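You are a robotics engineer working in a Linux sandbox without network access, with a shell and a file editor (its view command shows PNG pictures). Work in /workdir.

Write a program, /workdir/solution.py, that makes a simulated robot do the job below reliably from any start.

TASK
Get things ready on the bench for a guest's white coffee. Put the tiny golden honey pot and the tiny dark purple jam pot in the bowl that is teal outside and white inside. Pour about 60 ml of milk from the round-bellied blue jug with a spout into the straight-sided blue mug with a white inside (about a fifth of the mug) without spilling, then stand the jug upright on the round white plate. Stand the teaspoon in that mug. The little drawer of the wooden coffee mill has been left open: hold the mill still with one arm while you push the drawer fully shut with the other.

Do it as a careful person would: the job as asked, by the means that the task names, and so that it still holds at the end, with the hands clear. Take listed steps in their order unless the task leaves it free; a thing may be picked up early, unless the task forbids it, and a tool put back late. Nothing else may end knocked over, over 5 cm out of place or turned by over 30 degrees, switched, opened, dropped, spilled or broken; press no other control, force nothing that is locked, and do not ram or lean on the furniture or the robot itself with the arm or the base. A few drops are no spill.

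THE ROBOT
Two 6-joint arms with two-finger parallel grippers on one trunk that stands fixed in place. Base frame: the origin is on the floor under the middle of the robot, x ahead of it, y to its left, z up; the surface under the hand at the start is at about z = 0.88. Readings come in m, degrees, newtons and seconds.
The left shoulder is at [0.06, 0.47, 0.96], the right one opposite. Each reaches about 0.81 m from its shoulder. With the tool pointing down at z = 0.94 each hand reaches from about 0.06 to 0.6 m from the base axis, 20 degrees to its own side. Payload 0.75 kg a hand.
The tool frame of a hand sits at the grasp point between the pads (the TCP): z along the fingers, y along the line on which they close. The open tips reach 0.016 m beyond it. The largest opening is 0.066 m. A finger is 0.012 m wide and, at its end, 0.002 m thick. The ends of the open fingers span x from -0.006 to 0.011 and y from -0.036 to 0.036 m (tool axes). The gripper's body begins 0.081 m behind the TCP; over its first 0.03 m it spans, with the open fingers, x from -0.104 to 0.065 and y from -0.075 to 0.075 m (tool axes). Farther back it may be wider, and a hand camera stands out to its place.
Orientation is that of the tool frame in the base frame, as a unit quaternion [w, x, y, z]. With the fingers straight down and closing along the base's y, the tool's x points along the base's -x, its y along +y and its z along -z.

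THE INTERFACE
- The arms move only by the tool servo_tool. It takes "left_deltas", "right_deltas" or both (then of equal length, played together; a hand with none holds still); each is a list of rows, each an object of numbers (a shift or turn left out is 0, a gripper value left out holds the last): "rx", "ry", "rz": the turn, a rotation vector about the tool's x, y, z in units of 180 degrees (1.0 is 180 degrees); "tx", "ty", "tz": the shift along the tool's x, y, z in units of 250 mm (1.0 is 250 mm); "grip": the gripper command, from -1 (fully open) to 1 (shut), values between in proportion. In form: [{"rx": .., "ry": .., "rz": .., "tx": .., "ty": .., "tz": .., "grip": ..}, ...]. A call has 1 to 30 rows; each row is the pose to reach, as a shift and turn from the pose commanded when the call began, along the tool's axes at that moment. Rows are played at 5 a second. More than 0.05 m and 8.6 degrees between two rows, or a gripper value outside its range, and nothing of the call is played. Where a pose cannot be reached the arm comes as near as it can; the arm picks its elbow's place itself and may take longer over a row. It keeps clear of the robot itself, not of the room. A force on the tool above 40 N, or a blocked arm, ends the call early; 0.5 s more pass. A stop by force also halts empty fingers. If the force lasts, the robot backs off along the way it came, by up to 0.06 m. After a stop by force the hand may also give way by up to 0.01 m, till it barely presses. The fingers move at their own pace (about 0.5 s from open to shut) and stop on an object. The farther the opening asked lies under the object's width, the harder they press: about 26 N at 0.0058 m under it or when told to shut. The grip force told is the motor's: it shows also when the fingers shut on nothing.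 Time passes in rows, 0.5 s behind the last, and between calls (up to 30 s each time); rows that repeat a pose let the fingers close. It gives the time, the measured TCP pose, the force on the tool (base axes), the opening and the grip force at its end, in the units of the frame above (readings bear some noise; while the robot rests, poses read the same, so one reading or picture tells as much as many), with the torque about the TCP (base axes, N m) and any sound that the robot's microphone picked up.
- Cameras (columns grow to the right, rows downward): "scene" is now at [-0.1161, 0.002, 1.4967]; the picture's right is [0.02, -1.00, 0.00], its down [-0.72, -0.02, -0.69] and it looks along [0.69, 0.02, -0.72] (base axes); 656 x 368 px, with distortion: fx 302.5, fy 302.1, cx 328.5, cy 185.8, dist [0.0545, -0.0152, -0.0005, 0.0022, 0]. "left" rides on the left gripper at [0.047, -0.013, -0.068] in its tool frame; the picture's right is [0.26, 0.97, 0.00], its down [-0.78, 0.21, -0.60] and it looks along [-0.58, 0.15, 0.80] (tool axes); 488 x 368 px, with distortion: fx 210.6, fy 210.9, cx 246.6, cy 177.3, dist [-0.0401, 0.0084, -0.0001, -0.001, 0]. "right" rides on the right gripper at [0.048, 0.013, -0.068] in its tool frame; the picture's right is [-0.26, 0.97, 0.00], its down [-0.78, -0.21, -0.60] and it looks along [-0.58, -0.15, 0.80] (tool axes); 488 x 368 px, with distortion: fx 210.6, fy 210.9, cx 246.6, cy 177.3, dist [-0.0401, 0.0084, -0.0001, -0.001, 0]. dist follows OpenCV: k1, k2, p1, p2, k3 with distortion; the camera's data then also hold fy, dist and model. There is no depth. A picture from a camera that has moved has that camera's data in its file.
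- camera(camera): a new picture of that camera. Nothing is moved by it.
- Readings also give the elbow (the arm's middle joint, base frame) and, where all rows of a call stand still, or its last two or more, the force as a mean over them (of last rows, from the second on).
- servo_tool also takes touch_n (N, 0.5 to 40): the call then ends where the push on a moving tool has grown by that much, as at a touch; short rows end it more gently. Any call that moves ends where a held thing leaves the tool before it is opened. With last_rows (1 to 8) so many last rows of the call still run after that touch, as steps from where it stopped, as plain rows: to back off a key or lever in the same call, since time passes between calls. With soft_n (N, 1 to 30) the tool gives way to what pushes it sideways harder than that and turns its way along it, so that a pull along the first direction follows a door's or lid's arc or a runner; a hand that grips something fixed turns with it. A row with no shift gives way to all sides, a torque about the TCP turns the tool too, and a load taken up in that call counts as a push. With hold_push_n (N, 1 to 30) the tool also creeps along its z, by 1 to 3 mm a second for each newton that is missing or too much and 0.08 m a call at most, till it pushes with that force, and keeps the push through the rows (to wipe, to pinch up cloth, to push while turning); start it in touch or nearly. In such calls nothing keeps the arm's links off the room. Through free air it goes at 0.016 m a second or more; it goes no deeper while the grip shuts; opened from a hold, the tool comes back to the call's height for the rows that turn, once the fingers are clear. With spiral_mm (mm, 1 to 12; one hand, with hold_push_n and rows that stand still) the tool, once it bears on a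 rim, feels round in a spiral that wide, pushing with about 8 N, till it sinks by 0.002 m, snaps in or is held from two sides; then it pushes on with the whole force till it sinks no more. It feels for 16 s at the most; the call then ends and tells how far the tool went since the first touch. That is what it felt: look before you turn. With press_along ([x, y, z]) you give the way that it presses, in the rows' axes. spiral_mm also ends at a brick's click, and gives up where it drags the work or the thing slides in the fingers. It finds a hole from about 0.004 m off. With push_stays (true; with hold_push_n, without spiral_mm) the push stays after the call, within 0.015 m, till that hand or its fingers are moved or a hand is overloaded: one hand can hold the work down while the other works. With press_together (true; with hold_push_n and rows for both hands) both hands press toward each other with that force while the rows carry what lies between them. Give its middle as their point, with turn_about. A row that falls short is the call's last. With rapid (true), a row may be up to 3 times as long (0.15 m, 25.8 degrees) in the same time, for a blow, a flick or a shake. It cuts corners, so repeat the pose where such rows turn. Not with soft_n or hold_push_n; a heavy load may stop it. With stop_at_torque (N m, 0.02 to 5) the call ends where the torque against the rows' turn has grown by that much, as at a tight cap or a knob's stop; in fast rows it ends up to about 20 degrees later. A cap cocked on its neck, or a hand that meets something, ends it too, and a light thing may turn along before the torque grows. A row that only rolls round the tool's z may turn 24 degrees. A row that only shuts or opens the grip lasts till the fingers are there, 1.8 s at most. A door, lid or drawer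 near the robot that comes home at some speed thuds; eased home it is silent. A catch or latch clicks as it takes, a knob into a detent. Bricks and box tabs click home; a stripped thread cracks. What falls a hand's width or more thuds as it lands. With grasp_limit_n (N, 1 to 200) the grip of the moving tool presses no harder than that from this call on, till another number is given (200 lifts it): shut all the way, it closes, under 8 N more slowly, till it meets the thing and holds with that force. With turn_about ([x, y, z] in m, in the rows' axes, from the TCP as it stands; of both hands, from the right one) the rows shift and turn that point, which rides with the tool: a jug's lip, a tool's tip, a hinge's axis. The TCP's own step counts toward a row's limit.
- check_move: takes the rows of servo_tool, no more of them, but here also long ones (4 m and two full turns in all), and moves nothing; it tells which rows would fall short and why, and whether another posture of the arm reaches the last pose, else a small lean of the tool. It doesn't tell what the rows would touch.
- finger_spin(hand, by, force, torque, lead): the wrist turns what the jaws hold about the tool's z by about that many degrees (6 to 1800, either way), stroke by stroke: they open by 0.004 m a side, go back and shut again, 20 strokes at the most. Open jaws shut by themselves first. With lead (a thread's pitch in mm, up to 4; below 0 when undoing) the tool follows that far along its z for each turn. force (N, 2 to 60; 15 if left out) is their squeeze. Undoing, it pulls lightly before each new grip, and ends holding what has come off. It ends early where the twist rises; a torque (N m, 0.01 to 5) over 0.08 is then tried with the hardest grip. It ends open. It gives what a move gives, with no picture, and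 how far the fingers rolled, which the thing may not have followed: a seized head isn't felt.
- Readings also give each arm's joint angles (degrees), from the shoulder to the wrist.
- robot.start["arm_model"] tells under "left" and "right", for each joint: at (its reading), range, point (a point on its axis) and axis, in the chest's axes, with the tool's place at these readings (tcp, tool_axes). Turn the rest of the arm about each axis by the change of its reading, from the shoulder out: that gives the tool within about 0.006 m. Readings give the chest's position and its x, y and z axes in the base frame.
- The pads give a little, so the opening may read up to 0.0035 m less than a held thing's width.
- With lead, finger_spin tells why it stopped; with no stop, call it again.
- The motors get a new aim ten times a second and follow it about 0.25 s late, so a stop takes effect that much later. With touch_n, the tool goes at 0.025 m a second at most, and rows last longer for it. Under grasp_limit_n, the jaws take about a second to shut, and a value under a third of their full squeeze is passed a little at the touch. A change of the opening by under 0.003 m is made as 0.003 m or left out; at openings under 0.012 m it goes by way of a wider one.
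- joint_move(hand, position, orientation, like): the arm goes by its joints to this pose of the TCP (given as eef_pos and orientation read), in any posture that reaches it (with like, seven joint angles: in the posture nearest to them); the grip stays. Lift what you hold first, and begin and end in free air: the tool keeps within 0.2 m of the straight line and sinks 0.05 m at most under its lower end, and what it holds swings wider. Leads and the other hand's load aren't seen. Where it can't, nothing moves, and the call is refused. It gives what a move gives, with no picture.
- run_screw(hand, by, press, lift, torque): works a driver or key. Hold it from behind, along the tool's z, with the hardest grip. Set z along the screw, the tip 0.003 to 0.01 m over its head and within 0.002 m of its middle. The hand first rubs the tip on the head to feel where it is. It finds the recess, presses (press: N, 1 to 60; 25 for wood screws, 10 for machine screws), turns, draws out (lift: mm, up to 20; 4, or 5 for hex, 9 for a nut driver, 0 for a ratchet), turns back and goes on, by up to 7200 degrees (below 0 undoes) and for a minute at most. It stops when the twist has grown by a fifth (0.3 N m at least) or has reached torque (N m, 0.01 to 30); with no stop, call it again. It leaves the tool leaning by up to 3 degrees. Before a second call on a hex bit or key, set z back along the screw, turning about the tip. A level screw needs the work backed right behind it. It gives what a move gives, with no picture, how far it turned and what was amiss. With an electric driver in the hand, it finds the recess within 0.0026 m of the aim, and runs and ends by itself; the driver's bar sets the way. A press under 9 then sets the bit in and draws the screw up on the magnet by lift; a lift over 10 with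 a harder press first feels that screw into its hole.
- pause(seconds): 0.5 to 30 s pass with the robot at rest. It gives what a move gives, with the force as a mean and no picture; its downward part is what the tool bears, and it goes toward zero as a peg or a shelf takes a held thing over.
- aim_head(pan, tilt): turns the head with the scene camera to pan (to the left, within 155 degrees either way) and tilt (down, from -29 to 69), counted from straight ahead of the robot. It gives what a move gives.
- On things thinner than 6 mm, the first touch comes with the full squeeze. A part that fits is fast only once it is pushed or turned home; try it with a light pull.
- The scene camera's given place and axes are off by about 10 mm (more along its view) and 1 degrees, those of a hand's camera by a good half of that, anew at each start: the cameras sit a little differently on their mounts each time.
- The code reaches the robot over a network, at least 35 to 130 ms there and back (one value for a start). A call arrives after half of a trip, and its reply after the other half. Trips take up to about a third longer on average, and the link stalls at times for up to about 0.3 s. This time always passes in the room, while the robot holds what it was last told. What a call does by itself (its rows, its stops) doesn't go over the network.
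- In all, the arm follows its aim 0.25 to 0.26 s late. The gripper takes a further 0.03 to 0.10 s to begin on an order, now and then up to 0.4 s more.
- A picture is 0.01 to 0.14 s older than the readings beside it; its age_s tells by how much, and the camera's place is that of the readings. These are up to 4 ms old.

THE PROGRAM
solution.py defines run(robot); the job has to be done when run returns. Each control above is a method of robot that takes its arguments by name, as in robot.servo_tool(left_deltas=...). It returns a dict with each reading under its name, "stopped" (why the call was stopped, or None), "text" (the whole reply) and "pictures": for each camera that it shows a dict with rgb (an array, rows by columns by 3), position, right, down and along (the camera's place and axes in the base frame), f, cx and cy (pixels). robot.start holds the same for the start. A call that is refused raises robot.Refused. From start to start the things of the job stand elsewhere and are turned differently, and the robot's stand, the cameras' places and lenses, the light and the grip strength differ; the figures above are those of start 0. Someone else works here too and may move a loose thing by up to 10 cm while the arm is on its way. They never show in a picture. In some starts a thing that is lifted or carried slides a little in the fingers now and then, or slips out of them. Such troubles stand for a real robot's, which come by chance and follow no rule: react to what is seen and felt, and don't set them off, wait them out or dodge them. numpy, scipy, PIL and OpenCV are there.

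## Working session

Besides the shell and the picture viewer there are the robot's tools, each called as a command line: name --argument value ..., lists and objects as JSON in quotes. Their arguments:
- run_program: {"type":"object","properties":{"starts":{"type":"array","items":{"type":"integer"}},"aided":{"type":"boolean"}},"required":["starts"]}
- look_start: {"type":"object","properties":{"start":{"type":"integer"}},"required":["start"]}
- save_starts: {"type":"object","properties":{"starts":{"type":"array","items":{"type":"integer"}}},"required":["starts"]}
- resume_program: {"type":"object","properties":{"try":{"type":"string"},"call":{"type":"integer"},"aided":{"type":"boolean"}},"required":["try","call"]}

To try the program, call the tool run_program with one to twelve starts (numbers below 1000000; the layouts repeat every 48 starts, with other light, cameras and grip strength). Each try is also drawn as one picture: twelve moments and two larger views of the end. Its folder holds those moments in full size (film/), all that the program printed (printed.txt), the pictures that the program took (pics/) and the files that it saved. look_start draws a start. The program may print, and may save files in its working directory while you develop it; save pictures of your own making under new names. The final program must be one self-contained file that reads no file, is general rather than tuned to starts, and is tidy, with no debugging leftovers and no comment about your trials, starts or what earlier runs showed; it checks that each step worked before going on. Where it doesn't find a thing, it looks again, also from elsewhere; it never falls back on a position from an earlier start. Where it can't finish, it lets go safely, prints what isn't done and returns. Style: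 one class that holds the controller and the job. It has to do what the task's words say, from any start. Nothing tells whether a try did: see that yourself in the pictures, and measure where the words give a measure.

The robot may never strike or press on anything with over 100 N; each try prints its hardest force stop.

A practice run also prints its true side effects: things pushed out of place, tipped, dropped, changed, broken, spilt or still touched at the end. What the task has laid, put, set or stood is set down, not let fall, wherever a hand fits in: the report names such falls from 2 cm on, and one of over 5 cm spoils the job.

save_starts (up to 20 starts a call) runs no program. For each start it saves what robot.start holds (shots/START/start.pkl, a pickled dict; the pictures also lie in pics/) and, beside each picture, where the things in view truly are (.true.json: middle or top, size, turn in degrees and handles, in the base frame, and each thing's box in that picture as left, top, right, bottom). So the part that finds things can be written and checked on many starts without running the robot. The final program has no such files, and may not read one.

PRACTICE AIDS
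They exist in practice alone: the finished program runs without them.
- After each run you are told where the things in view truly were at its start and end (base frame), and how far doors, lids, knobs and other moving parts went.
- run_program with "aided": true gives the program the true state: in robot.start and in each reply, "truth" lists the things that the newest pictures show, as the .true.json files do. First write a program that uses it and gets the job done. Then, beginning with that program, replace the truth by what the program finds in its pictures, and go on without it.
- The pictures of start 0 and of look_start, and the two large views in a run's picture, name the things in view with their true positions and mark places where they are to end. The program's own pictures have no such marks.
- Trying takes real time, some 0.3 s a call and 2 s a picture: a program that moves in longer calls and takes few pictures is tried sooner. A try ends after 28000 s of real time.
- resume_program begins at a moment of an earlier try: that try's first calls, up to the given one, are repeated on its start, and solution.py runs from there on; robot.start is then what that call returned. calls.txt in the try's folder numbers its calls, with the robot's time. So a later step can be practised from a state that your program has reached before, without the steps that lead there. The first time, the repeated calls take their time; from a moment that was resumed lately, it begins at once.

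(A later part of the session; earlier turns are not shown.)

```bash
cd /workdir/dev; cat src/e_handling.py
```

```text
    # ------------------------------------------------------------------ finding, picking and placing

    def glance(self, *needed):
        """Check the things' places with the head's camera, and survey the bench if anything is amiss."""
        if not set(needed) <= set(self.known()) or self.troubled or self.register(self.view("scene")).gone:
            self.survey(*needed)

    def survey(self, *needed):
        """Bring the things' places up to date; look again, from elsewhere, for needed ones that are missing."""
        free, self.troubled = [hand for hand in HANDS if self.held(hand) is None], False
        for name in self.doubted:
            self.search([self.view("scene")], name)
        for pan, tilt, closer in ((0, 46, 0.0), (20, 50, 0.12), (-20, 50, 0.2)):
            for hand in HANDS:
                self.park(hand, closer * (hand in free))
            if np.abs(np.subtract(self.now["head pan, tilt"], (pan, tilt))).max() > 1:
                self.now = self.robot.aim_head(pan=pan, tilt=tilt)
            for name in self.doubted:
                self.things[name].pose = None
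            self.doubted.clear()
            views = [self.view(camera) for camera in ["scene"] + free]
            self.locate(views)
            if self.known():
                self.map_clutter(views[0])
            self.debug("places")
            missing = [name for name in needed if name not in self.known()]
            if not missing:
                return
        raise RuntimeError("cannot find the " + " and the ".join(missing))

    def look(self, hand, name=None, doubt_mm=2.0, loads=True, insist=True):
        """Fit a hand's near view to the thing that it goes for, and with loads anew to what the hands carry.

        With insist, the step is broken off if that thing is gone.
        """
        if name is not None:
            self.loosen(name, (doubt_mm, doubt_mm, 0), (0, 0, doubt_mm / 3 * (self.things[name].turns > 1)))
        for load in filter(None, map(self.held, HANDS * loads)):
            self.loosen(load, 2, (1.5, 2.5, 1.5))
        view = self.register(self.view(hand))
        if self.held(hand) == "jug":
            self.check_slide(view)
        if insist and name in view.gone:
            self.miss(name)
        return view

    def check_slide(self, view):
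        """Follow the jug if the fingers or their camera tell that it has moved in them; break off if it has moved far."""
        hand, hold, before = view.camera, self.holds[view.camera], self.own_pose("jug")
        pried = self.width(hand) > hold.width + PRIED
        cover = self.match(view, self.hulls(view, "jug", self.pose("jug")), 0, self.screen(view)).score
        if hold.width < HANDLE_WIDTH and (pried or cover < 0.28 and view.seen.get("jug", 0) < 0.4):
            if self.find_slid_jug(view) < 0.7 and not pried:
                self.assume("jug", before, 2, 2, holder=hand)
        hold.width = self.width(hand) if pried else hold.width
        length, angle = apart(np.linalg.inv(self.own_pose("jug")), hold.grasp)
        if length > 0.01 or angle > (8 if pried else 16) * DEG:
            self.debug("note", "slid", round(length, 4), round(angle / DEG), view.seen)
            hold.grasp, hold.slid = np.linalg.inv(self.own_pose("jug")), True
            raise RuntimeError("the jug has slid in the fingers")

    def miss(self, name):
        """Break off for a thing that isn't seen in its place, unless a search has already confirmed that place."""
        place, before = self.pose(name)[:3, 3], self.missed.get(name, np.inf)
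        self.missed[name] = place
        if np.linalg.norm(place - before) > 0.015:
            self.doubted.add(name)
            raise RuntimeError(f"the {name} is not where it was")

    def grasp_gaps(self, hand, poses, opening, near):
        """The least clearance at tool poses and on the way in to them."""
        gaps = self.clearance(hand, poses, opening, near=near)
        for back in (0.03, 0.065):
            good = gaps > 0
            gaps[good] = np.minimum(gaps[good], self.clearance(hand, poses[good] @ shift(z=-back), opening, near=near))
        return gaps

    def load_gaps(self, hand, name, grasps, stations, opening):
        """The least clearance of each grasp (rows) for each series (columns) of stations of the held thing."""
        gaps = np.ones((len(grasps), len(stations)))
        owns = np.broadcast_to(np.linalg.inv(grasps)[:, None], gaps.shape + (4, 4))
        for station in np.moveaxis(stations, 1, 0):
            good = gaps > 0
            poses = (station @ grasps[:, None])[good]
            gaps[good] = np.minimum(gaps[good], self.clearance(hand, poses, opening, (name, owns[good])))
        return gaps

    def merit(self, hand, poses, gaps):
        """How good tool poses are: room enough, an elbow that isn't stretched and a short way there."""
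        q = np.nan_to_num(self.solve(hand, poses), nan=-9.0)
        strokes = np.abs(q - self.joints(hand)).max(-1)
        return np.minimum(gaps, ROOM) - 0.001 * strokes - 0.012 * ramp(q[..., 2], 46 * DEG, 22 * DEG)

    def grasp_merits(self, hand, name, stands, grip):
        """The merit of each of a grip's grasps (columns) on a thing at each of some poses (rows)."""
        poses = stands[:, None] @ grip.grasps
        gaps = self.grasp_gaps(hand, poses, grip.opening, (name, "bench"))
        return np.where(gaps > 0, self.merit(hand, poses, gaps) - grip.costs, -1)

    def place_merits(self, hand, name, grasps, place):
        """The merit of each grasp (rows) for each of a place's goals (columns)."""
        goals = self.frame(place.holder) @ place.goals
        poses = goals @ grasps[:, None]
        gaps = self.load_gaps(hand, name, grasps, shift(z=place.above) @ goals[:, None], place.opening)
        free = gaps > 0
        gaps[free] = np.minimum(gaps[free], self.grasp_gaps(hand, poses[free], place.opening, (name, "bench")))
        return np.where(gaps > 0, self.merit(hand, poses, gaps) - place.costs, -1)

    def choose_grasp(self, name, grip, place):
        """The merit, hand and grasp that suit best, both where a thing is and at the place where it is to go."""
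        options = []
        for hand in HANDS:
            merits = self.grasp_merits(hand, name, self.pose(name)[None], grip)[0]
            best = np.argsort(-merits)[:30]
            merits = merits[best] + self.place_merits(hand, name, grip.grasps[best], place).max(1, initial=-1)
            options.append((merits.max(), hand, grip.grasps[best[merits.argmax()]]))
        return max(options, key=lambda option: option[0])

    def clasp(self, hand, name, grasp, grip):
        """Go in to a grasp by sight and close the fingers on the thing."""
        if self.held(hand):
            raise RuntimeError(f"the {hand} hand still holds the {self.held(hand)}")
        self.opening[hand] = grip.opening
        self.travel(hand, self.pose(name) @ grasp @ shift(z=-0.065))
        if name not in self.look(hand, name, 8.0).seen:
            self.miss(name)
        for back in (0.03, 0.0):
            goal = self.pose(name) @ grasp @ shift(z=-back)
            aside = np.linalg.inv(self.tool(hand)) @ goal
            if np.hypot(*aside[:2, 3]) > 0.003:
                self.reach(hand, goal @ shift(z=-aside[2, 3]), tolerance=0.002)
            self.reach(hand, goal)
            self.look(hand, name, 1.5, insist=back > 0)
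        self.settle(hand, self.pose(name) @ grasp, 0.002)
        self.grip(hand, 0.0)
        self.debug("note", "gripped", name, self.width(hand), self.now[hand + "_gripper_force"])
        if not grip.widths[0] < self.width(hand) < grip.widths[1]:
            self.grip(hand, grip.opening)
            self.doubted.add(name)
            raise RuntimeError(f"the {name} is not between the fingers")

    def lift_off(self, hand):
        """Raise a thing that has just been grasped; first draw it out from under whatever overhangs it."""
        length, heading = grid((0.0, 0.015, 0.03), np.arange(12) * 30 * DEG)
        share, height = np.array([(0.5, 0), (1, 0), (1, 0.01), (1, 0.02), (1, 0.03), (1, 0.045)]).T[..., None]
        poses = shift(share * length * np.cos(heading), share * length * np.sin(heading), height) @ self.tool(hand)
        gaps = self.clearance(hand, poses, self.width(hand), self.load(hand), near=("bench",)).clip(max=0.008)
        best = 0
        if gaps[:, 0].min() < min(gaps[0, 0] - 0.002, 0.003):
            best = np.argmax(gaps[0] + gaps[1:].min(0) - 0.1 * length)
            self.debug("note", "lift off", self.held(hand), length[best], round(heading[best] / DEG), gaps[:, 0].round(3), gaps[:, best].round(3))
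            self.slide(hand, shift(z=0.003) @ poses[1, best], 0.15, free=False)
        self.slide(hand, poses[4, best], 0.3)

    def pick(self, hand, name, grasp, grip):
        """Take a thing, lift it off and see how it sits in the hand."""
        self.clasp(hand, name, grasp, grip)
        self.things[name].taken_from = self.pose(name)[:3, 3]
        own = np.linalg.inv(self.tool(hand)) @ self.pose(name)
        self.assume(name, own, (1, 2, 1), 1.5, holder=hand)
        self.holds[hand] = Record(least=grip.widths[0], width=self.width(hand), grasp=np.linalg.inv(own), slid=False)
        self.lift_off(hand)
        self.check_load(hand)
        self.look(hand)

    def check_load(self, hand):
        """Feel by the fingers' opening whether what they hold has slipped out, or the jug has slid."""
        if self.width(hand) < self.holds[hand].least:
            raise RuntimeError(f"the {self.held(hand)} has slipped out")
        if self.held(hand) == "jug" and self.width(hand) > self.holds[hand].width + PRIED:
            self.look(hand)

    def tool_for(self, name, pose):
        """The tool pose that puts a held thing at a pose."""
        return pose @ np.linalg.inv(self.own_pose(name))

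    def lower(self, name, place):
        """Carry a held thing to the best of a place's goals and lower it by sight till it rests; gives that goal."""
        hand = self.things[name].holder
        merits = self.place_merits(hand, name, np.linalg.inv(self.own_pose(name))[None], place)[0]
        if merits.max(initial=-1) < -0.5:
            raise RuntimeError(f"there is no room to set the {name} down")

        def over(height):
            return self.tool_for(name, shift(z=height) @ self.frame(place.holder) @ place.goals[merits.argmax()])

        self.travel(hand, over(place.above))
        self.look(hand, place.holder, 8.0)
        self.settle(hand, over(place.above), 0.004)
        self.reach(hand, over(0.012), tolerance=0.003)
        self.look(hand, place.holder)
        self.settle(hand, over(0.012), 0.0015)
        self.check_load(hand)
        self.slide(hand, over(-0.002), 0.12, free=False)
        return place.goals[merits.argmax()]

    def release(self, name, place):
        hand, pose = self.things[name].holder, np.linalg.inv(self.frame(place.holder)) @ self.pose(name)
        self.debug("note", "set down", name, (pose[:3, 3] / MM).round(1), pose[:3, 2].round(2))
        self.grip(hand, place.opening)
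        self.assume(name, pose, (3, 3, 1), (1, 1, 3), place.holder)
        self.withdraw(hand)

    def set_down(self, name, place):
        self.lower(name, place)
        self.release(name, place)

    def move(self, name, grip, place):
        """Take a thing, unless it is in a hand already, and set it down at a place."""
        if self.things[name].holder not in HANDS:
            merit, hand, grasp = self.choose_grasp(name, grip, place)
            self.debug("note", "choose", name, hand, round(merit, 4), (grasp[:3, 2]).round(2), (grasp[:3, 0]).round(2))
            if merit < -0.5:
                raise RuntimeError(f"no hand has room to move the {name}")
            self.pick(hand, name, grasp, grip)
        hand = self.things[name].holder
        self.set_down(name, place)
        return hand

    def bench_place(self, name, opening):
        """Free places on the bench round a thing; nearer ones cost less."""
        steps = np.array([-105, -70, -45, -30, -15, 0, 15, 30, 45, 70, 105]) * MM
        x, y, heading = grid(steps, steps, np.arange(18) * 20 * DEG)
        thing = self.things[name]
        here = thing.taken_from if thing.holder in HANDS else self.pose(name)[:3, 3]
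        goals = shift(here[0] + x, here[1] + y, BENCH) @ turn("z", heading)
        centres = moved(goals, thing.balls[:, :3])
        gaps = (self.distance(centres, self.others(name)) - thing.balls[:, 3]).min(1)
        inside = np.median(centres[..., 0], 1) - self.bench_front
        free = (gaps > 0.012) & (inside > -0.005)
        costs = 0.04 * np.hypot(x, y) + 0.004 * ramp(gaps, 0.03, 0.012) + 0.004 * ramp(inside, 0.02, -0.005)
        return Record(holder=None, goals=goals[free], costs=costs[free], above=0.04, opening=opening)

    def rearrange(self, name, grip, merits):
        """Move a thing on the bench to where it has the best merits for what comes next."""
        place = self.bench_place(name, grip.opening)
        place.costs = place.costs - 2 * merits(place.goals)
        best = np.argsort(place.costs)[:80]
        place.goals, place.costs = place.goals[best], place.costs[best]
        self.look(self.move(name, grip, place), name)
```

```bash
cd /workdir/dev; sed -n 1,250p src/f_job.py
```

```text
    # ------------------------------------------------------------------ the pots

    def lettering(self, view, name):
        """The share of dark marks where a pot's lid should be; the bare bowl has none."""
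        lid = self.project(view, moved(self.pose(name), ring(0.017, 0.041)))
        inside = (self.paint([Record(pixels=lid)], view.size) >= 0) & ~self.screen(view)
        size = int(0.4 * np.ptp(lid, axis=0).max()) | 1
        marks = cv2.morphologyEx(2 * np.log(view.shade[..., 2]), cv2.MORPH_BLACKHAT, np.ones((size, size))) > 0.25
        self.debug("check", view, name, marks[inside].sum() / (inside.sum() + 1))
        return marks[inside].sum() / (inside.sum() + 1)

    def put_pot(self, name):
        """Stand a pot in the bowl, to one side of the middle and across from a pot that is there."""
        if self.things[name].holder == "bowl":
            return
        self.glance(name, "bowl")
        heading, lean, roll = grid(np.arange(24) * 15 * DEG, np.array([0, 15, 30]) * DEG, (0, np.pi))
        grip = Record(grasps=fingertips(0, 0.017, heading, lean, roll), costs=0.004 * lean,
                      opening=OPEN, widths=(0.03, 0.047))
        sides, offset = np.arange(8) * 45 * DEG, 0.019
        for other in self.known():
            if self.things[other].holder == "bowl":
                x, y = self.own_pose(other)[:2, 3]
                sides, offset = np.arctan2(-y, -x) + np.zeros(1), np.clip(0.044 - np.hypot(x, y), 0.015, 0.028)
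        side, spin = grid(sides, np.arange(12) * 30 * DEG)
        goals = turn("z", side) @ shift(offset, 0, BOWL_FLOOR) @ turn("z", spin)
        hand = self.move(name, grip, Record(holder="bowl", goals=goals, costs=0.0, above=0.08, opening=0.054))
        if self.lettering(self.look(hand), name) < 0.06:
            self.forget(name)
            raise RuntimeError(f"the {name} is not in the bowl")

    # ------------------------------------------------------------------ the milk

    def pouring(self, azimuth, skew, tilt):
        """The jug's pose with its lip over the mug: its foot swung up toward an azimuth, its spout turned by skew."""
        tilts = np.array([36, 42, 50, 60, 80]) * DEG
        back, above = (np.interp(tilt, tilts, row) * MM for row in ((12, 9, 6, 5, 5), (53, 48, 39, 29, 23)))
        return (shift(*self.pose("mug")[:3, 3]) @ turn("z", azimuth) @ shift(back, 0, MUG_RIM + above)
                @ turn("y", -np.asarray(tilt)) @ turn("z", skew) @ shift(*-JUG_LIP))

    def pour_merits(self, grasps):
        """Ways to pour (azimuth, skew), and the merit of each grasp (rows) for each of them (columns)."""
        ways = grid(np.arange(36) * 10 * DEG, np.arange(-32, 33, 8) * DEG)
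        stations = self.pouring(*ways[..., None], np.array([78, 36, 50, 64]) * DEG)
        gaps = self.load_gaps("right", "jug", grasps, stations, 0.006)
        merits = np.min([self.merit("right", stations[:, i] @ grasps[:, None], gaps + 0.003) for i in (0, 1)], 0)
        return ways.T, np.where(gaps > 0, merits - 0.012 * np.abs(ways[1]), -1)

    def check_unhooked(self):
        """Neither the jug nor the drawer can be moved while the drawer's handle runs through the jug's."""
        if {"jug", "mill"} <= set(self.known()) and self.things["jug"].holder is None:
            if self.distance(moved(self.pose("jug"), JUG_LOOP[None]), ["drawer"], clutter=False)[0] < 0.008:
                raise RuntimeError("the handles of the jug and the drawer are hooked into each other")

    def take_jug(self):
        """Take the jug by its handle in the right hand; if need be, first turn it on the bench by its neck."""
        if self.held("right") == "jug" and self.width("right") < HANDLE_WIDTH:
            return
        self.check_unhooked()
        heading, lean, roll = grid(np.r_[-40:41:20, 140:221:20] * DEG, np.array([5, 20, 35, 45]) * DEG, (0, np.pi))
        neck = Record(grasps=fingertips(0, 0.08, heading, lean, roll) @ shift(z=0.004), opening=OPEN,
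                      costs=0.002 * np.abs(np.sin(heading)) + 0.002 * lean, widths=(0.05, 0.064))
        lean = np.array([17, 22, 26]) * DEG
        grasps = fingertips(0.0395, 0.0552 - 0.008 * lean, np.pi, lean, np.pi)
        prospects = self.pour_merits(grasps)[1].max(1) - 0.02 * np.abs(lean - 22 * DEG)
        self.debug("note", "prospects", prospects.round(4))
        if prospects.max() < -0.5:
            raise RuntimeError("the mug is out of reach")
        handle = Record(grasps=grasps, opening=0.03, costs=prospects.max() - prospects, widths=(0.002, HANDLE_WIDTH))

        def merits(stands):
            elbows = np.nan_to_num(self.solve("right", shift(z=0.03) @ stands[:, None] @ grasps)[..., 2])
            return self.grasp_merits("right", "jug", stands, handle) - 0.025 * ramp(elbows, 52 * DEG, 28 * DEG)

        for least in (0.002, -0.008):
            if self.things["jug"].holder not in HANDS and merits(self.pose("jug")[None]).max() > least:
                break
            self.rearrange("jug", neck, lambda stands: merits(stands).max(1))
            self.park("left")
        choices = merits(self.pose("jug")[None])[0]
        self.debug("note", "handle grasps", choices.round(4))
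        if choices.max() < -0.5:
            raise RuntimeError("the jug's handle is out of reach")
        self.pick("right", "jug", grasps[choices.argmax()], handle)

    @staticmethod
    def plate_place():
        x, y, heading = grid((-0.015, 0, 0.015), (-0.015, 0, 0.015), np.arange(24) * 15 * DEG)
        return Record(holder="plate", goals=shift(x, y, PLATE_FLOOR) @ turn("z", heading),
                      costs=0.15 * np.hypot(x, y), above=0.05, opening=0.03)

    def check_jug(self):
        self.check_load("right")
        self.look("right")

    def bring_jug(self, way):
        """Carry the jug upright to the mug's side, and tip it only from there on."""
        rest = self.pouring(*way, REST_TILT)
        goal, steps = self.tool_for("jug", rest), np.arange(-0.2, 0.21, 0.02)
        x, y, z = grid(rest[0, 3] + steps, rest[1, 3] + steps, BENCH + np.array([0.1, 0.13]))
        poses = self.tool_for("jug", shift(x, y, z) @ turn("z", heading_of(rest)))
        gaps = self.clearance("right", poses, self.width("right"), self.load("right"))
        strokes = np.nan_to_num(np.abs(self.solve("right", poses) - self.solve("right", goal)).max(1))
        merits = np.where(gaps > 0, self.merit("right", poses, gaps / 2) - 0.1 * apart(poses, goal)[0] - 0.005 * strokes, -1)
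        self.debug("note", "upright stand", round(merits.max(), 4), apart(poses, goal)[0][merits.argmax()].round(3), round(strokes[merits.argmax()] / DEG))
        if merits.max() > -0.5:
            self.travel("right", poses[merits.argmax()], 0.02)
            self.check_jug()
        self.travel("right", goal)
        self.check_jug()

    def watch_post(self, stations):
        """The merit and pose of the left hand that keeps off the jug's stations and sees past the first into the mug."""
        mug, later = self.pose("mug")[:3, 3], self.tool_for("jug", stations)
        heading, roll, pitch, distance = grid(np.arange(24) * 15 * DEG, np.arange(8) * 45 * DEG,
                                              np.array([-25, -10, 5]) * DEG, (0.16, 0.2, 0.25, 0.3))
        eyes = (shift(*mug) @ shift(z=MUG_RIM) @ pointing(heading, 30 * DEG, roll) @ shift(z=-distance)
                @ turn("x", pitch))
        poses = eyes @ np.linalg.inv(self.mount["left"])
        gaps = self.clearance("left", poses, OPEN, later=later)
        free = gaps > 0.003
        if not free.any():
            return -1.0, None
        around = heading[free, None] + np.linspace(-50, 50, 7) * DEG
        marks = mug + np.stack(np.broadcast_arrays(np.cos(around), np.sin(around), 0.6), -1) * MUG_RADIUS
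        rays = marks[..., None, :] + (eyes[free, None, :3, 3] - marks)[..., None, :] * np.linspace(0.3, 1, 9)[:, None]
        centres, radii = self.arm_balls("right", self.solve("right", later[0]), 0.006, self.load("right"))
        clear = (np.linalg.norm(rays[..., None, :] - centres, axis=-1) - radii).min((-1, -2)) > 0.004
        x, y, z = (np.linalg.inv(eyes[free]) @ stations[0] @ shift(z=0.06))[:, :3, 3].T
        jug_aside = ramp(np.hypot(0.5 * x, y + 0.35 * z) / z, 0.35, 0.7)
        merits = (self.merit("left", poses[free], gaps[free] / 2) - 0.04 * distance[free] - 0.006 * jug_aside
                  - 0.03 * ramp(clear.mean(1), 0.9, 0))
        return merits.max(), poses[free][merits.argmax()]

    def plan_pour(self):
        """The way to pour with the jug as it is held, and the left hand's post for watching."""
        ways, merits = self.pour_merits(np.linalg.inv(self.own_pose("jug"))[None])
        plans = []
        for i in np.argsort(-merits[0])[:16]:
            if merits[0, i] > -0.5:
                merit, post = self.watch_post(self.pouring(*ways[i], np.array([36, 56, 76]) * DEG))
                plans.append((merits[0, i] + merit, ways[i], post))
        merit, way, post = max(plans, key=lambda plan: plan[0], default=(-1, None, None))
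        if merit < -0.5:
            raise RuntimeError("there is no room to pour")
        self.debug("note", "pour plan", round(merit, 4), way / DEG, post[:3, 3].round(3))
        return way, post

    def mug_wall(self, view, heights, span):
        """The log colours of the mug's far inner wall, by height (rows) and way round, and where they are in sight."""
        mug = self.pose("mug")
        eye = moved(np.linalg.inv(mug), view.pose[None, :3, 3])[0]
        around = np.arctan2(-eye[1], -eye[0]) + np.arange(-span, span + DEG, 2.5 * DEG)
        wall = np.stack(np.broadcast_arrays(MUG_RADIUS * np.cos(around), MUG_RADIUS * np.sin(around), heights[:, None]), -1)
        mouth = wall + (eye - wall) * (MUG_RIM - wall[..., 2:]) / (eye[2] - wall[..., 2:])
        pixels = self.project(view, moved(mug, wall.reshape(-1, 3))).reshape(wall.shape[:2] + (2,))
        clear = np.hypot(mouth[..., 0], mouth[..., 1]) < MUG_RADIUS - 0.001
        clear &= self.sample(np.float32(~self.misleading(view, "mug")), pixels) > 0.9
        return 2 * np.log(self.sample(view.shade, pixels) + 1e-3), clear

    def milk_in_mug(self, view, least, most):
        """Millilitres in the mug, between two bounds, by the line that the milk draws on the wall; None without one."""
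        heights = np.arange(5, 45, 0.5) * MM
        colours, clear = self.mug_wall(view, heights, 60 * DEG)
        clear = clear[:-4] & clear[4:]
        steps = np.abs(cv2.blur((colours[:-4] - colours[4:]).mean(-1) * clear, (7, 1)))
        strength = (np.minimum(steps, 0.2) * clear).sum(1) / (clear.sum(1) + 8)
        volumes = (heights[2:-2] - MUG_FLOOR) * np.pi * MUG_RADIUS ** 2 * 1e6
        self.debug("milk", view, heights[strength.argmax() + 2], strength, clear)
        strength[(volumes < least) | (volumes > most)] = 0
        return volumes[strength.argmax()] if strength.max() > 0.035 else None

    def tip_jug(self, way, tilt, pace):
        tilts = np.linspace(tilt_of(self.pose("jug")), tilt, 40)[1:]
        self.follow("right", self.tool_for("jug", self.pouring(*way, tilts)), pace)

    def pour_portion(self, way, tilt):
        """Tip the jug so far, let the milk run, tip it back and measure what the mug holds."""
        try:
            self.tip_jug(way, tilt, 0.4)
            self.check_load("right")
            self.now = self.robot.pause(seconds=2.5)
            self.check_jug()
            reached = tilt_of(self.pose("jug"))
        finally:
            self.tip_jug(way, min(REST_TILT, tilt_of(self.pose("jug"))), 0.6)
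        self.now = self.robot.pause(seconds=1)
        before, degrees = self.poured.ml, max(reached - self.poured.tilt, 0) / DEG
        ml = self.milk_in_mug(self.look("left", "mug", 0.5, loads=False), before - 5, before + 7 * degrees + 20)
        if ml is None:
            ml = before + (4.5 * degrees + 0.15 * self.poured.last) * (before > 5)
        self.poured = Record(ml=max(ml, before), last=max(ml - before, 0), tilt=max(reached, self.poured.tilt))
        self.debug("note", "portion", round(tilt / DEG, 1), round(reached / DEG, 1), round(ml))

    def pour_milk(self):
        """Pour in portions while the left hand's camera sees the milk rise.

        Each portion tips the jug farther by what is missing, less the tail that the last one left to run.
        """
        self.glance("jug", "mug")
        self.park("left")
        self.take_jug()
        way, post = self.plan_pour()
        self.bring_jug(way)
        self.travel("left", post)
        self.look("left", "mug", 8.0)
        self.settle("right", self.tool_for("jug", self.pouring(*way, REST_TILT)), 0.003)
        tilts = np.arange(50, 92) * DEG
        for _ in range(12):
            gaps = self.clearance("right", self.tool_for("jug", self.pouring(*way, tilts)), 0.006, self.load("right"))
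            limit = tilts[np.cumsum(gaps < -0.004) == 0].max(initial=0)
            if self.poured.ml > MILK_ML - 5 or self.poured.tilt > limit - 1.5 * DEG:
                break
            step = np.clip((MILK_ML - self.poured.ml - 0.3 * self.poured.last) / 6.5, 0.3, 7.5) * DEG
            self.pour_portion(way, min(self.poured.tilt + step, limit))
            self.check_jug()
        self.park("left")
        if self.poured.ml < MILK_ML - 10:
            raise RuntimeError(f"the mug holds only {self.poured.ml:.0f} ml")
        print(f"The mug holds about {self.poured.ml:.0f} ml of milk.")

    def put_jug(self):
        """Stand the jug on the plate."""
        if self.things["jug"].holder == "plate":
            return
        self.glance("jug", "plate")
        self.take_jug()
        self.set_down("jug", self.plate_place())
        self.loosen("jug", (4, 4, 0), 3)
        view = self.register(self.view("right"), ["plate", "jug"])
        self.debug("note", "jug on plate", (self.own_pose("jug")[:3, 3] / MM).round(), round(tilt_of(self.pose("jug")) / DEG))
        if "jug" in view.gone or tilt_of(self.pose("jug")) > 15 * DEG:
            self.forget("jug")
            raise RuntimeError("the jug does not stand on the plate")

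    # ------------------------------------------------------------------ the spoon

    def streak_in_mug(self, view):
        """How much darker than the white wall beside it something narrow in the mug is."""
        colours, clear = self.mug_wall(view, np.arange(30, 84) * MM, 90 * DEG)
        marks = cv2.morphologyEx(np.where(clear, colours[..., 2], np.float32(-9)), cv2.MORPH_BLACKHAT, np.ones((1, 19)))
        self.debug("check", view, "spoon", np.sort((marks * clear).max(1))[-4])
        return np.sort((marks * clear).max(1))[-4]

    @staticmethod
    def spoon_grip(alongs, leans, opening):
        """Pinches of the lying spoon's handle, at places along it (mm) and with leans toward its bowl (degrees)."""
        along, lean, roll = grid(np.array(alongs) * MM, np.array(leans) * DEG, (0, np.pi))
        return Record(grasps=fingertips(along, 0.0005 + 0.005 * np.abs(np.sin(lean)), 0.0, lean, roll),
```

```bash
cd /workdir/dev; sed -n 251,500p src/f_job.py; cat ed.py
```

```text
                      costs=0.001 * roll + 0.1 * np.abs(along + 0.086), opening=opening, widths=(0.0006, 0.013))

    def free_spoon(self, grip, place):
        """Lay the spoon where there is room for one of the grasps that can take it to its place."""
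        def merits(stands):
            options = []
            for hand in HANDS:
                prospects = self.place_merits(hand, "spoon", grip.grasps, place).max(1)
                best = np.argsort(-prospects)[:6]
                good = Record(grasps=grip.grasps[best], costs=-prospects[best], opening=grip.opening)
                options.append(self.grasp_merits(hand, "spoon", stands, good))
            return np.max(options, (0, 2))

        self.rearrange("spoon", self.spoon_grip(range(-100, -29, 10), range(-45, 46, 15), 0.019), merits)

    def put_spoon(self):
        """Take the spoon near the end of its handle and stand it in the mug, bowl down, leaning away from the mill."""
        if self.things["spoon"].holder == "mug":
            return
        self.glance("spoon", "mug")
        grip = self.spoon_grip((-86, -76), (0, 15, 30, 40, 50), 0.026)
        side, lean, spin = grid(np.arange(12) * 30 * DEG, np.array([8, 15]) * DEG, np.arange(8) * 45 * DEG)
        goals = turn("z", side) @ shift(z=MUG_FLOOR + 0.003) @ turn("y", np.pi / 2 + lean) @ turn("x", spin)
        ends = (self.pose("mug") @ turn("z", side) @ shift(0.045, 0, 0.11))[:, :3, 3]
        room = self.distance(ends, {"mill"} & set(self.known()), clutter=False).clip(0, 0.25)
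        place = Record(holder="mug", goals=goals @ shift(*-SPOON_TIP), costs=-0.01 * lean - 0.06 * room,
                       above=0.1, opening=0.03)
        if self.things["spoon"].holder is None and self.choose_grasp("spoon", grip, place)[0] < -0.5:
            self.free_spoon(grip, place)
        hand = self.move("spoon", grip, place)
        if self.streak_in_mug(self.look(hand)) < 0.25:
            self.park(hand)
            if self.streak_in_mug(self.register(self.view("scene"))) < 0.17:
                self.forget("spoon")
                raise RuntimeError("the spoon is not in the mug")

    # ------------------------------------------------------------------ the mill

    @staticmethod
    def pushing(gap, along, heading, lean, roll, steeper):
        """Fingertips on the drawer's front while it is open by a gap; the wider it is open, the steeper they stand."""
        return shift(y=-DRAWER_FRONT - gap) @ fingertips(along, 0.061, heading, lean - steeper * ramp(gap, 0, 0.08), roll)

    def before_push(self, push):
        return shift(z=0.02) @ self.pushing(self.drawer_gap() + 0.02, *push)

    def drawer_pushes(self):
        """Ways for shut fingers to bear on the drawer's front and pass over its handle, and their costs."""
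        pushes = grid((-0.029, 0, 0.029), np.r_[15:166:15] * DEG, np.r_[40:81:10] * DEG, np.arange(8) * 45 * DEG,
                      (0, 25 * DEG))
        along, heading, lean, roll, steeper = pushes
        balls = np.r_[FINGER_BALLS[1:], FINGER_BALLS[1:] * (1, -1, 1, 1)]
        poses = self.pose("mill") @ self.pushing(self.drawer_gap(), along, heading, lean, roll, 0)
        gaps = (self.distance(moved(poses, balls[:, :3]), ["drawer"], clutter=False) - balls[:, 3]).min(1)
        costs = (0.1 * np.abs(along) - 0.008 * np.sin(heading) * np.sin(lean - steeper / 2)
                 + 0.014 * ramp(gaps, 0.008, 0))
        return pushes[:, gaps > 0], costs[gaps > 0]

    @staticmethod
    def mill_holds():
        """Pinches of the hopper's rim and of the lid's corners: the grasps, where to check their room, and costs."""
        side, slant, heading, lean, roll = grid(np.arange(24) * 15 * DEG, np.array([5, 17, 29]) * DEG,
                                                (np.pi / 2, -np.pi / 2), np.r_[0:61:15] * DEG, (0, np.pi))
        rims = (turn("z", side) @ shift(HOPPER_RADIUS, 0, HOPPER_RIM) @ turn("y", slant)
                @ fingertips(0, -0.003, heading, lean, roll) @ shift(z=0.01 / np.cos(lean)))
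        costs = 0.01 * np.abs(slant - 17 * DEG) + 0.002 * lean
        side, heading, lean, roll = grid(np.r_[45:360:90] * DEG, np.r_[-45:46:15] * DEG, np.r_[60:91:10] * DEG,
                                         (np.pi / 2, -np.pi / 2))
        corners = turn("z", side) @ fingertips(MILL_CORNER, MILL_LID, np.pi + heading, lean, roll)
        return (np.r_[rims, corners], np.r_[rims, corners @ shift(z=-0.016)],
                np.r_[costs, 0.012 + 0.003 * np.abs(heading) - 0.004 * lean])

    def plan_mill(self, opening):
        """Which hand holds the mill and how, and which pushes the drawer and how."""
        holds, checks, hold_costs = self.mill_holds()
        pushes, push_costs = self.drawer_pushes()
        mill, plans = self.pose("mill"), []
        stations = mill @ ([self.pushing(gap, *pushes) for gap in np.linspace(0.009, self.drawer_gap() + 0.01, 4)]
                           + [self.before_push(pushes)])
        for holder, pusher in (HANDS, HANDS[::-1]):
            home = mill @ self.pushing(-0.008, *pushes)
            reached = np.flatnonzero(~np.isnan(self.solve(pusher, home)[:, 0]))
            gaps = self.clearance(pusher, stations[:, reached], 0.0, near=("drawer",)).min(0)
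            merits = np.where(gaps > 0, self.merit(pusher, home[reached], gaps) - push_costs[reached], -1)
            hold_gaps = self.grasp_gaps(holder, mill @ checks, opening, ())
            free = np.flatnonzero(hold_gaps > 0)
            for i in np.argsort(-merits)[:40:3]:
                if merits[i] > -0.5 and len(free):
                    poses = mill @ holds[free]
                    gaps = self.clearance(holder, poses, opening, near=("mill",), later=stations[:, reached[i]])
                    gaps = np.minimum(gaps, 2 * hold_gaps[free])
                    totals = np.where(gaps > 0, merits[i] + self.merit(holder, poses, gaps) - hold_costs[free], -1)
                    plans.append((totals.max(), holder, holds[free[totals.argmax()]], pusher, pushes[:, reached[i]]))
        plan = max(plans, key=lambda plan: plan[0], default=(-1,))
        if plan[0] < -0.5:
            raise RuntimeError("there is no room for both hands at the mill")
        self.debug("note", "mill plan", round(plan[0], 4), plan[1], plan[2][:3, 2:].T.round(3).tolist(), plan[4][0], (plan[4][1:] / DEG).round())
        return plan[1:]

    def track_mill(self, hand, doubt=2):
        """The mill's pose by a new view, if it may have shifted by so many millimetres and degrees."""
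        self.loosen("mill", (doubt, doubt, 0), (0, 0, doubt))
        self.look(hand)
        return self.pose("mill")

    def push_home(self, holder, pusher, push):
        """Ease the drawer in, step by step, till it holds the fingers back or the mill begins to give way."""
        self.opening[pusher] = 0.0
        gap = self.drawer_gap() + 0.008
        self.travel(pusher, self.pose("mill") @ self.before_push(push), 0.004)
        self.reach(pusher, self.track_mill(pusher) @ self.pushing(gap, *push), 0.002)
        self.settle(pusher, self.track_mill(pusher) @ self.pushing(gap, *push), 0.002)
        first = mill = self.track_mill(holder)
        for goal in np.array([45, 28, 19, 12, 6, 2, -1, -3.5, -6, -8.5, -11]) * MM:
            if goal < gap:
                self.follow(pusher, mill @ self.pushing(np.linspace(gap, goal, 8)[1:], *push),
                            0.15 if goal > 0.02 else 0.05, free=goal > 0.015)
                gap = goal
                self.set_drawer(max(gap, 0))
                front = self.track_mill(holder) @ shift(y=-DRAWER_FRONT)
                mill = self.pose("mill") if goal > 0.01 else mill
                given = (np.linalg.inv(mill) @ front)[1, 3] + DRAWER_FRONT
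                held_back = -(np.linalg.inv(mill) @ self.tool(pusher) @ shift(*TIP))[1, 3] - DRAWER_FRONT - goal
                self.debug("note", "pushed", round(goal, 4), "given", round(given, 4), "held", round(held_back, 4), "z", round((self.tool(pusher) @ shift(*TIP))[2, 3] - BENCH, 4))
                if apart(first, self.pose("mill"))[0] > 0.012 or goal < 0 and (given > 0.0018 or held_back > 0.007):
                    break
        self.set_drawer(0)
        self.slide(pusher, shift(z=0.007) @ mill @ self.pushing(gap + 0.005, *push), 0.1, free=False)
        self.slide(pusher, shift(z=0.014) @ mill @ self.pushing(max(gap, 0) + 0.018, *push), 0.3, free=False)

    def shut_drawer(self):
        """Hold the mill by its hopper or its lid and push the drawer home with the other hand's fingertips."""
        self.survey("mill")
        self.check_unhooked()
        pinch = Record(opening=0.034, widths=(0.0005, 0.02))
        holder, hold, pusher, push = self.plan_mill(pinch.opening)
        self.clasp(holder, "mill", hold, pinch)
        self.track_mill(holder, 4)
        self.push_home(holder, pusher, push)
        self.debug("shot", pusher, "mill")
        self.grip(holder, pinch.opening)
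        self.withdraw(holder)
        self.survey("mill")
        self.debug("note", "drawer gap", round(self.drawer_gap(), 4))
        if self.drawer_gap() > 0.01:
            raise RuntimeError("the drawer is still open")

    # ------------------------------------------------------------------ the whole job

    def put_down_jug(self, hand):
        """Land a jug that has slid on the edge of its foot, as it hangs if there is room, and roll it upright."""
        own = self.own_pose("jug")
        tilts = np.linspace(min(tilt_of(self.pose("jug")), 45 * DEG), max(110 * DEG - tilt_of(own), 0), 13)
        rolls = shift(*JUG_TOE) @ turn("y", -tilts) @ shift(*-JUG_TOE)
        self.park(HANDS[hand == "left"])
        place = self.bench_place("jug", min(self.width(hand) + 0.024, OPEN))
        stands, costs, first = place.goals, 0.004 * apart(place.goals, self.pose("jug"))[1], -1
        for step in range(12, -1, -3):
            place.goals, place.costs = stands @ rolls[step], 0.0
            merits = self.place_merits(hand, "jug", np.linalg.inv(own)[None], place)[0]
            free = merits > -0.5
            if not free.any():
                break
            stands, costs, first = stands[free], costs[free] - merits[free] / 4, step
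        place.goals, place.costs = stands @ rolls[first], costs
        stand = self.lower("jug", place) @ np.linalg.inv(rolls[first])
        self.follow(hand, self.tool_for("jug", shift(z=-0.002) @ stand @ rolls[first:]), 0.2, free=False)
        self.release("jug", place)
        self.stand("jug", stand[:2, 3], heading_of(stand), 6)

    def recover(self):
        """After a mishap: forget what has slipped out, put down what has slid, and draw empty hands back."""
        for hand in HANDS:
            name = self.held(hand)
            if name and self.width(hand) < self.holds[hand].least:
                self.forget(name)
            elif name and self.holds[hand].slid:
                self.put_down_jug(hand)
            if not self.held(hand) and self.clearance(hand, self.tool(hand)[None], self.width(hand))[0] < 0.015:
                self.grip(hand, max(self.opening[hand], min(self.width(hand) + 0.02, OPEN)))
                self.withdraw(hand)

    def put_aside(self):
        """Stand whatever the hands hold on the bench."""
        for hand in filter(self.held, HANDS):
            self.set_down(self.held(hand), self.bench_place(self.held(hand), min(self.width(hand) + 0.024, OPEN)))

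    def attempt(self, action, tries):
        """Do a step, with new tries after mishaps; tells whether it got done.

        When the same mishap keeps coming back, the last try starts with empty hands.
        """
        troubles, repeats = [], 0
        while len(troubles) < tries and repeats < 4:
            try:
                if troubles:
                    self.recover()
                if repeats == 3:
                    self.put_aside()
                action()
                return True
            except (RuntimeError, ValueError, self.robot.Refused) as trouble:
                troubles.append(str(trouble))
                repeats, self.troubled = troubles.count(troubles[-1]), True
                self.debug("note", "TROUBLE", trouble)
                if repeats == 1:
                    print(f"At {self.now['time']:.0f} s: {trouble}.")
        return False

    def begin(self):
        for hand in HANDS:
            self.view(hand, self.robot.start["pictures"][hand])
        for hand in HANDS:
            self.place_joints(hand, self.solve(hand, self.lookout(hand)))

    def finish(self):
        for hand in sorted(HANDS, key=lambda hand: self.tool(hand)[0, 3]):
            self.park(hand)

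    def run(self):
        steps = {"put the honey pot in the bowl": lambda: self.put_pot("honey"),
                 "put the jam pot in the bowl": lambda: self.put_pot("jam"),
                 "pour the milk": self.pour_milk,
                 "stand the jug on the plate": self.put_jug,
                 "stand the teaspoon in the mug": self.put_spoon,
                 "shut the mill's drawer": self.shut_drawer}
        self.attempt(self.begin, 2)
        undone = []
        for description, step in steps.items():
            self.debug("note", "STEP", description)
            if not self.attempt(step, 7):
                undone.append(description)
                self.attempt(self.recover, 1)
                self.attempt(self.put_aside, 3)
        self.attempt(self.finish, 3)
        print("Not done: " + "; ".join(undone) + "." if undone else "All done.")


def run(robot):
    CoffeeJob(robot).run()
def sub(f,a,b,n=1):
    f='/workdir/dev/'+f; s=open(f).read(); assert s.count(a)>=1,(f,a); open(f,'w').write(s.replace(a,b) if n==0 else s.replace(a,b,n))
```

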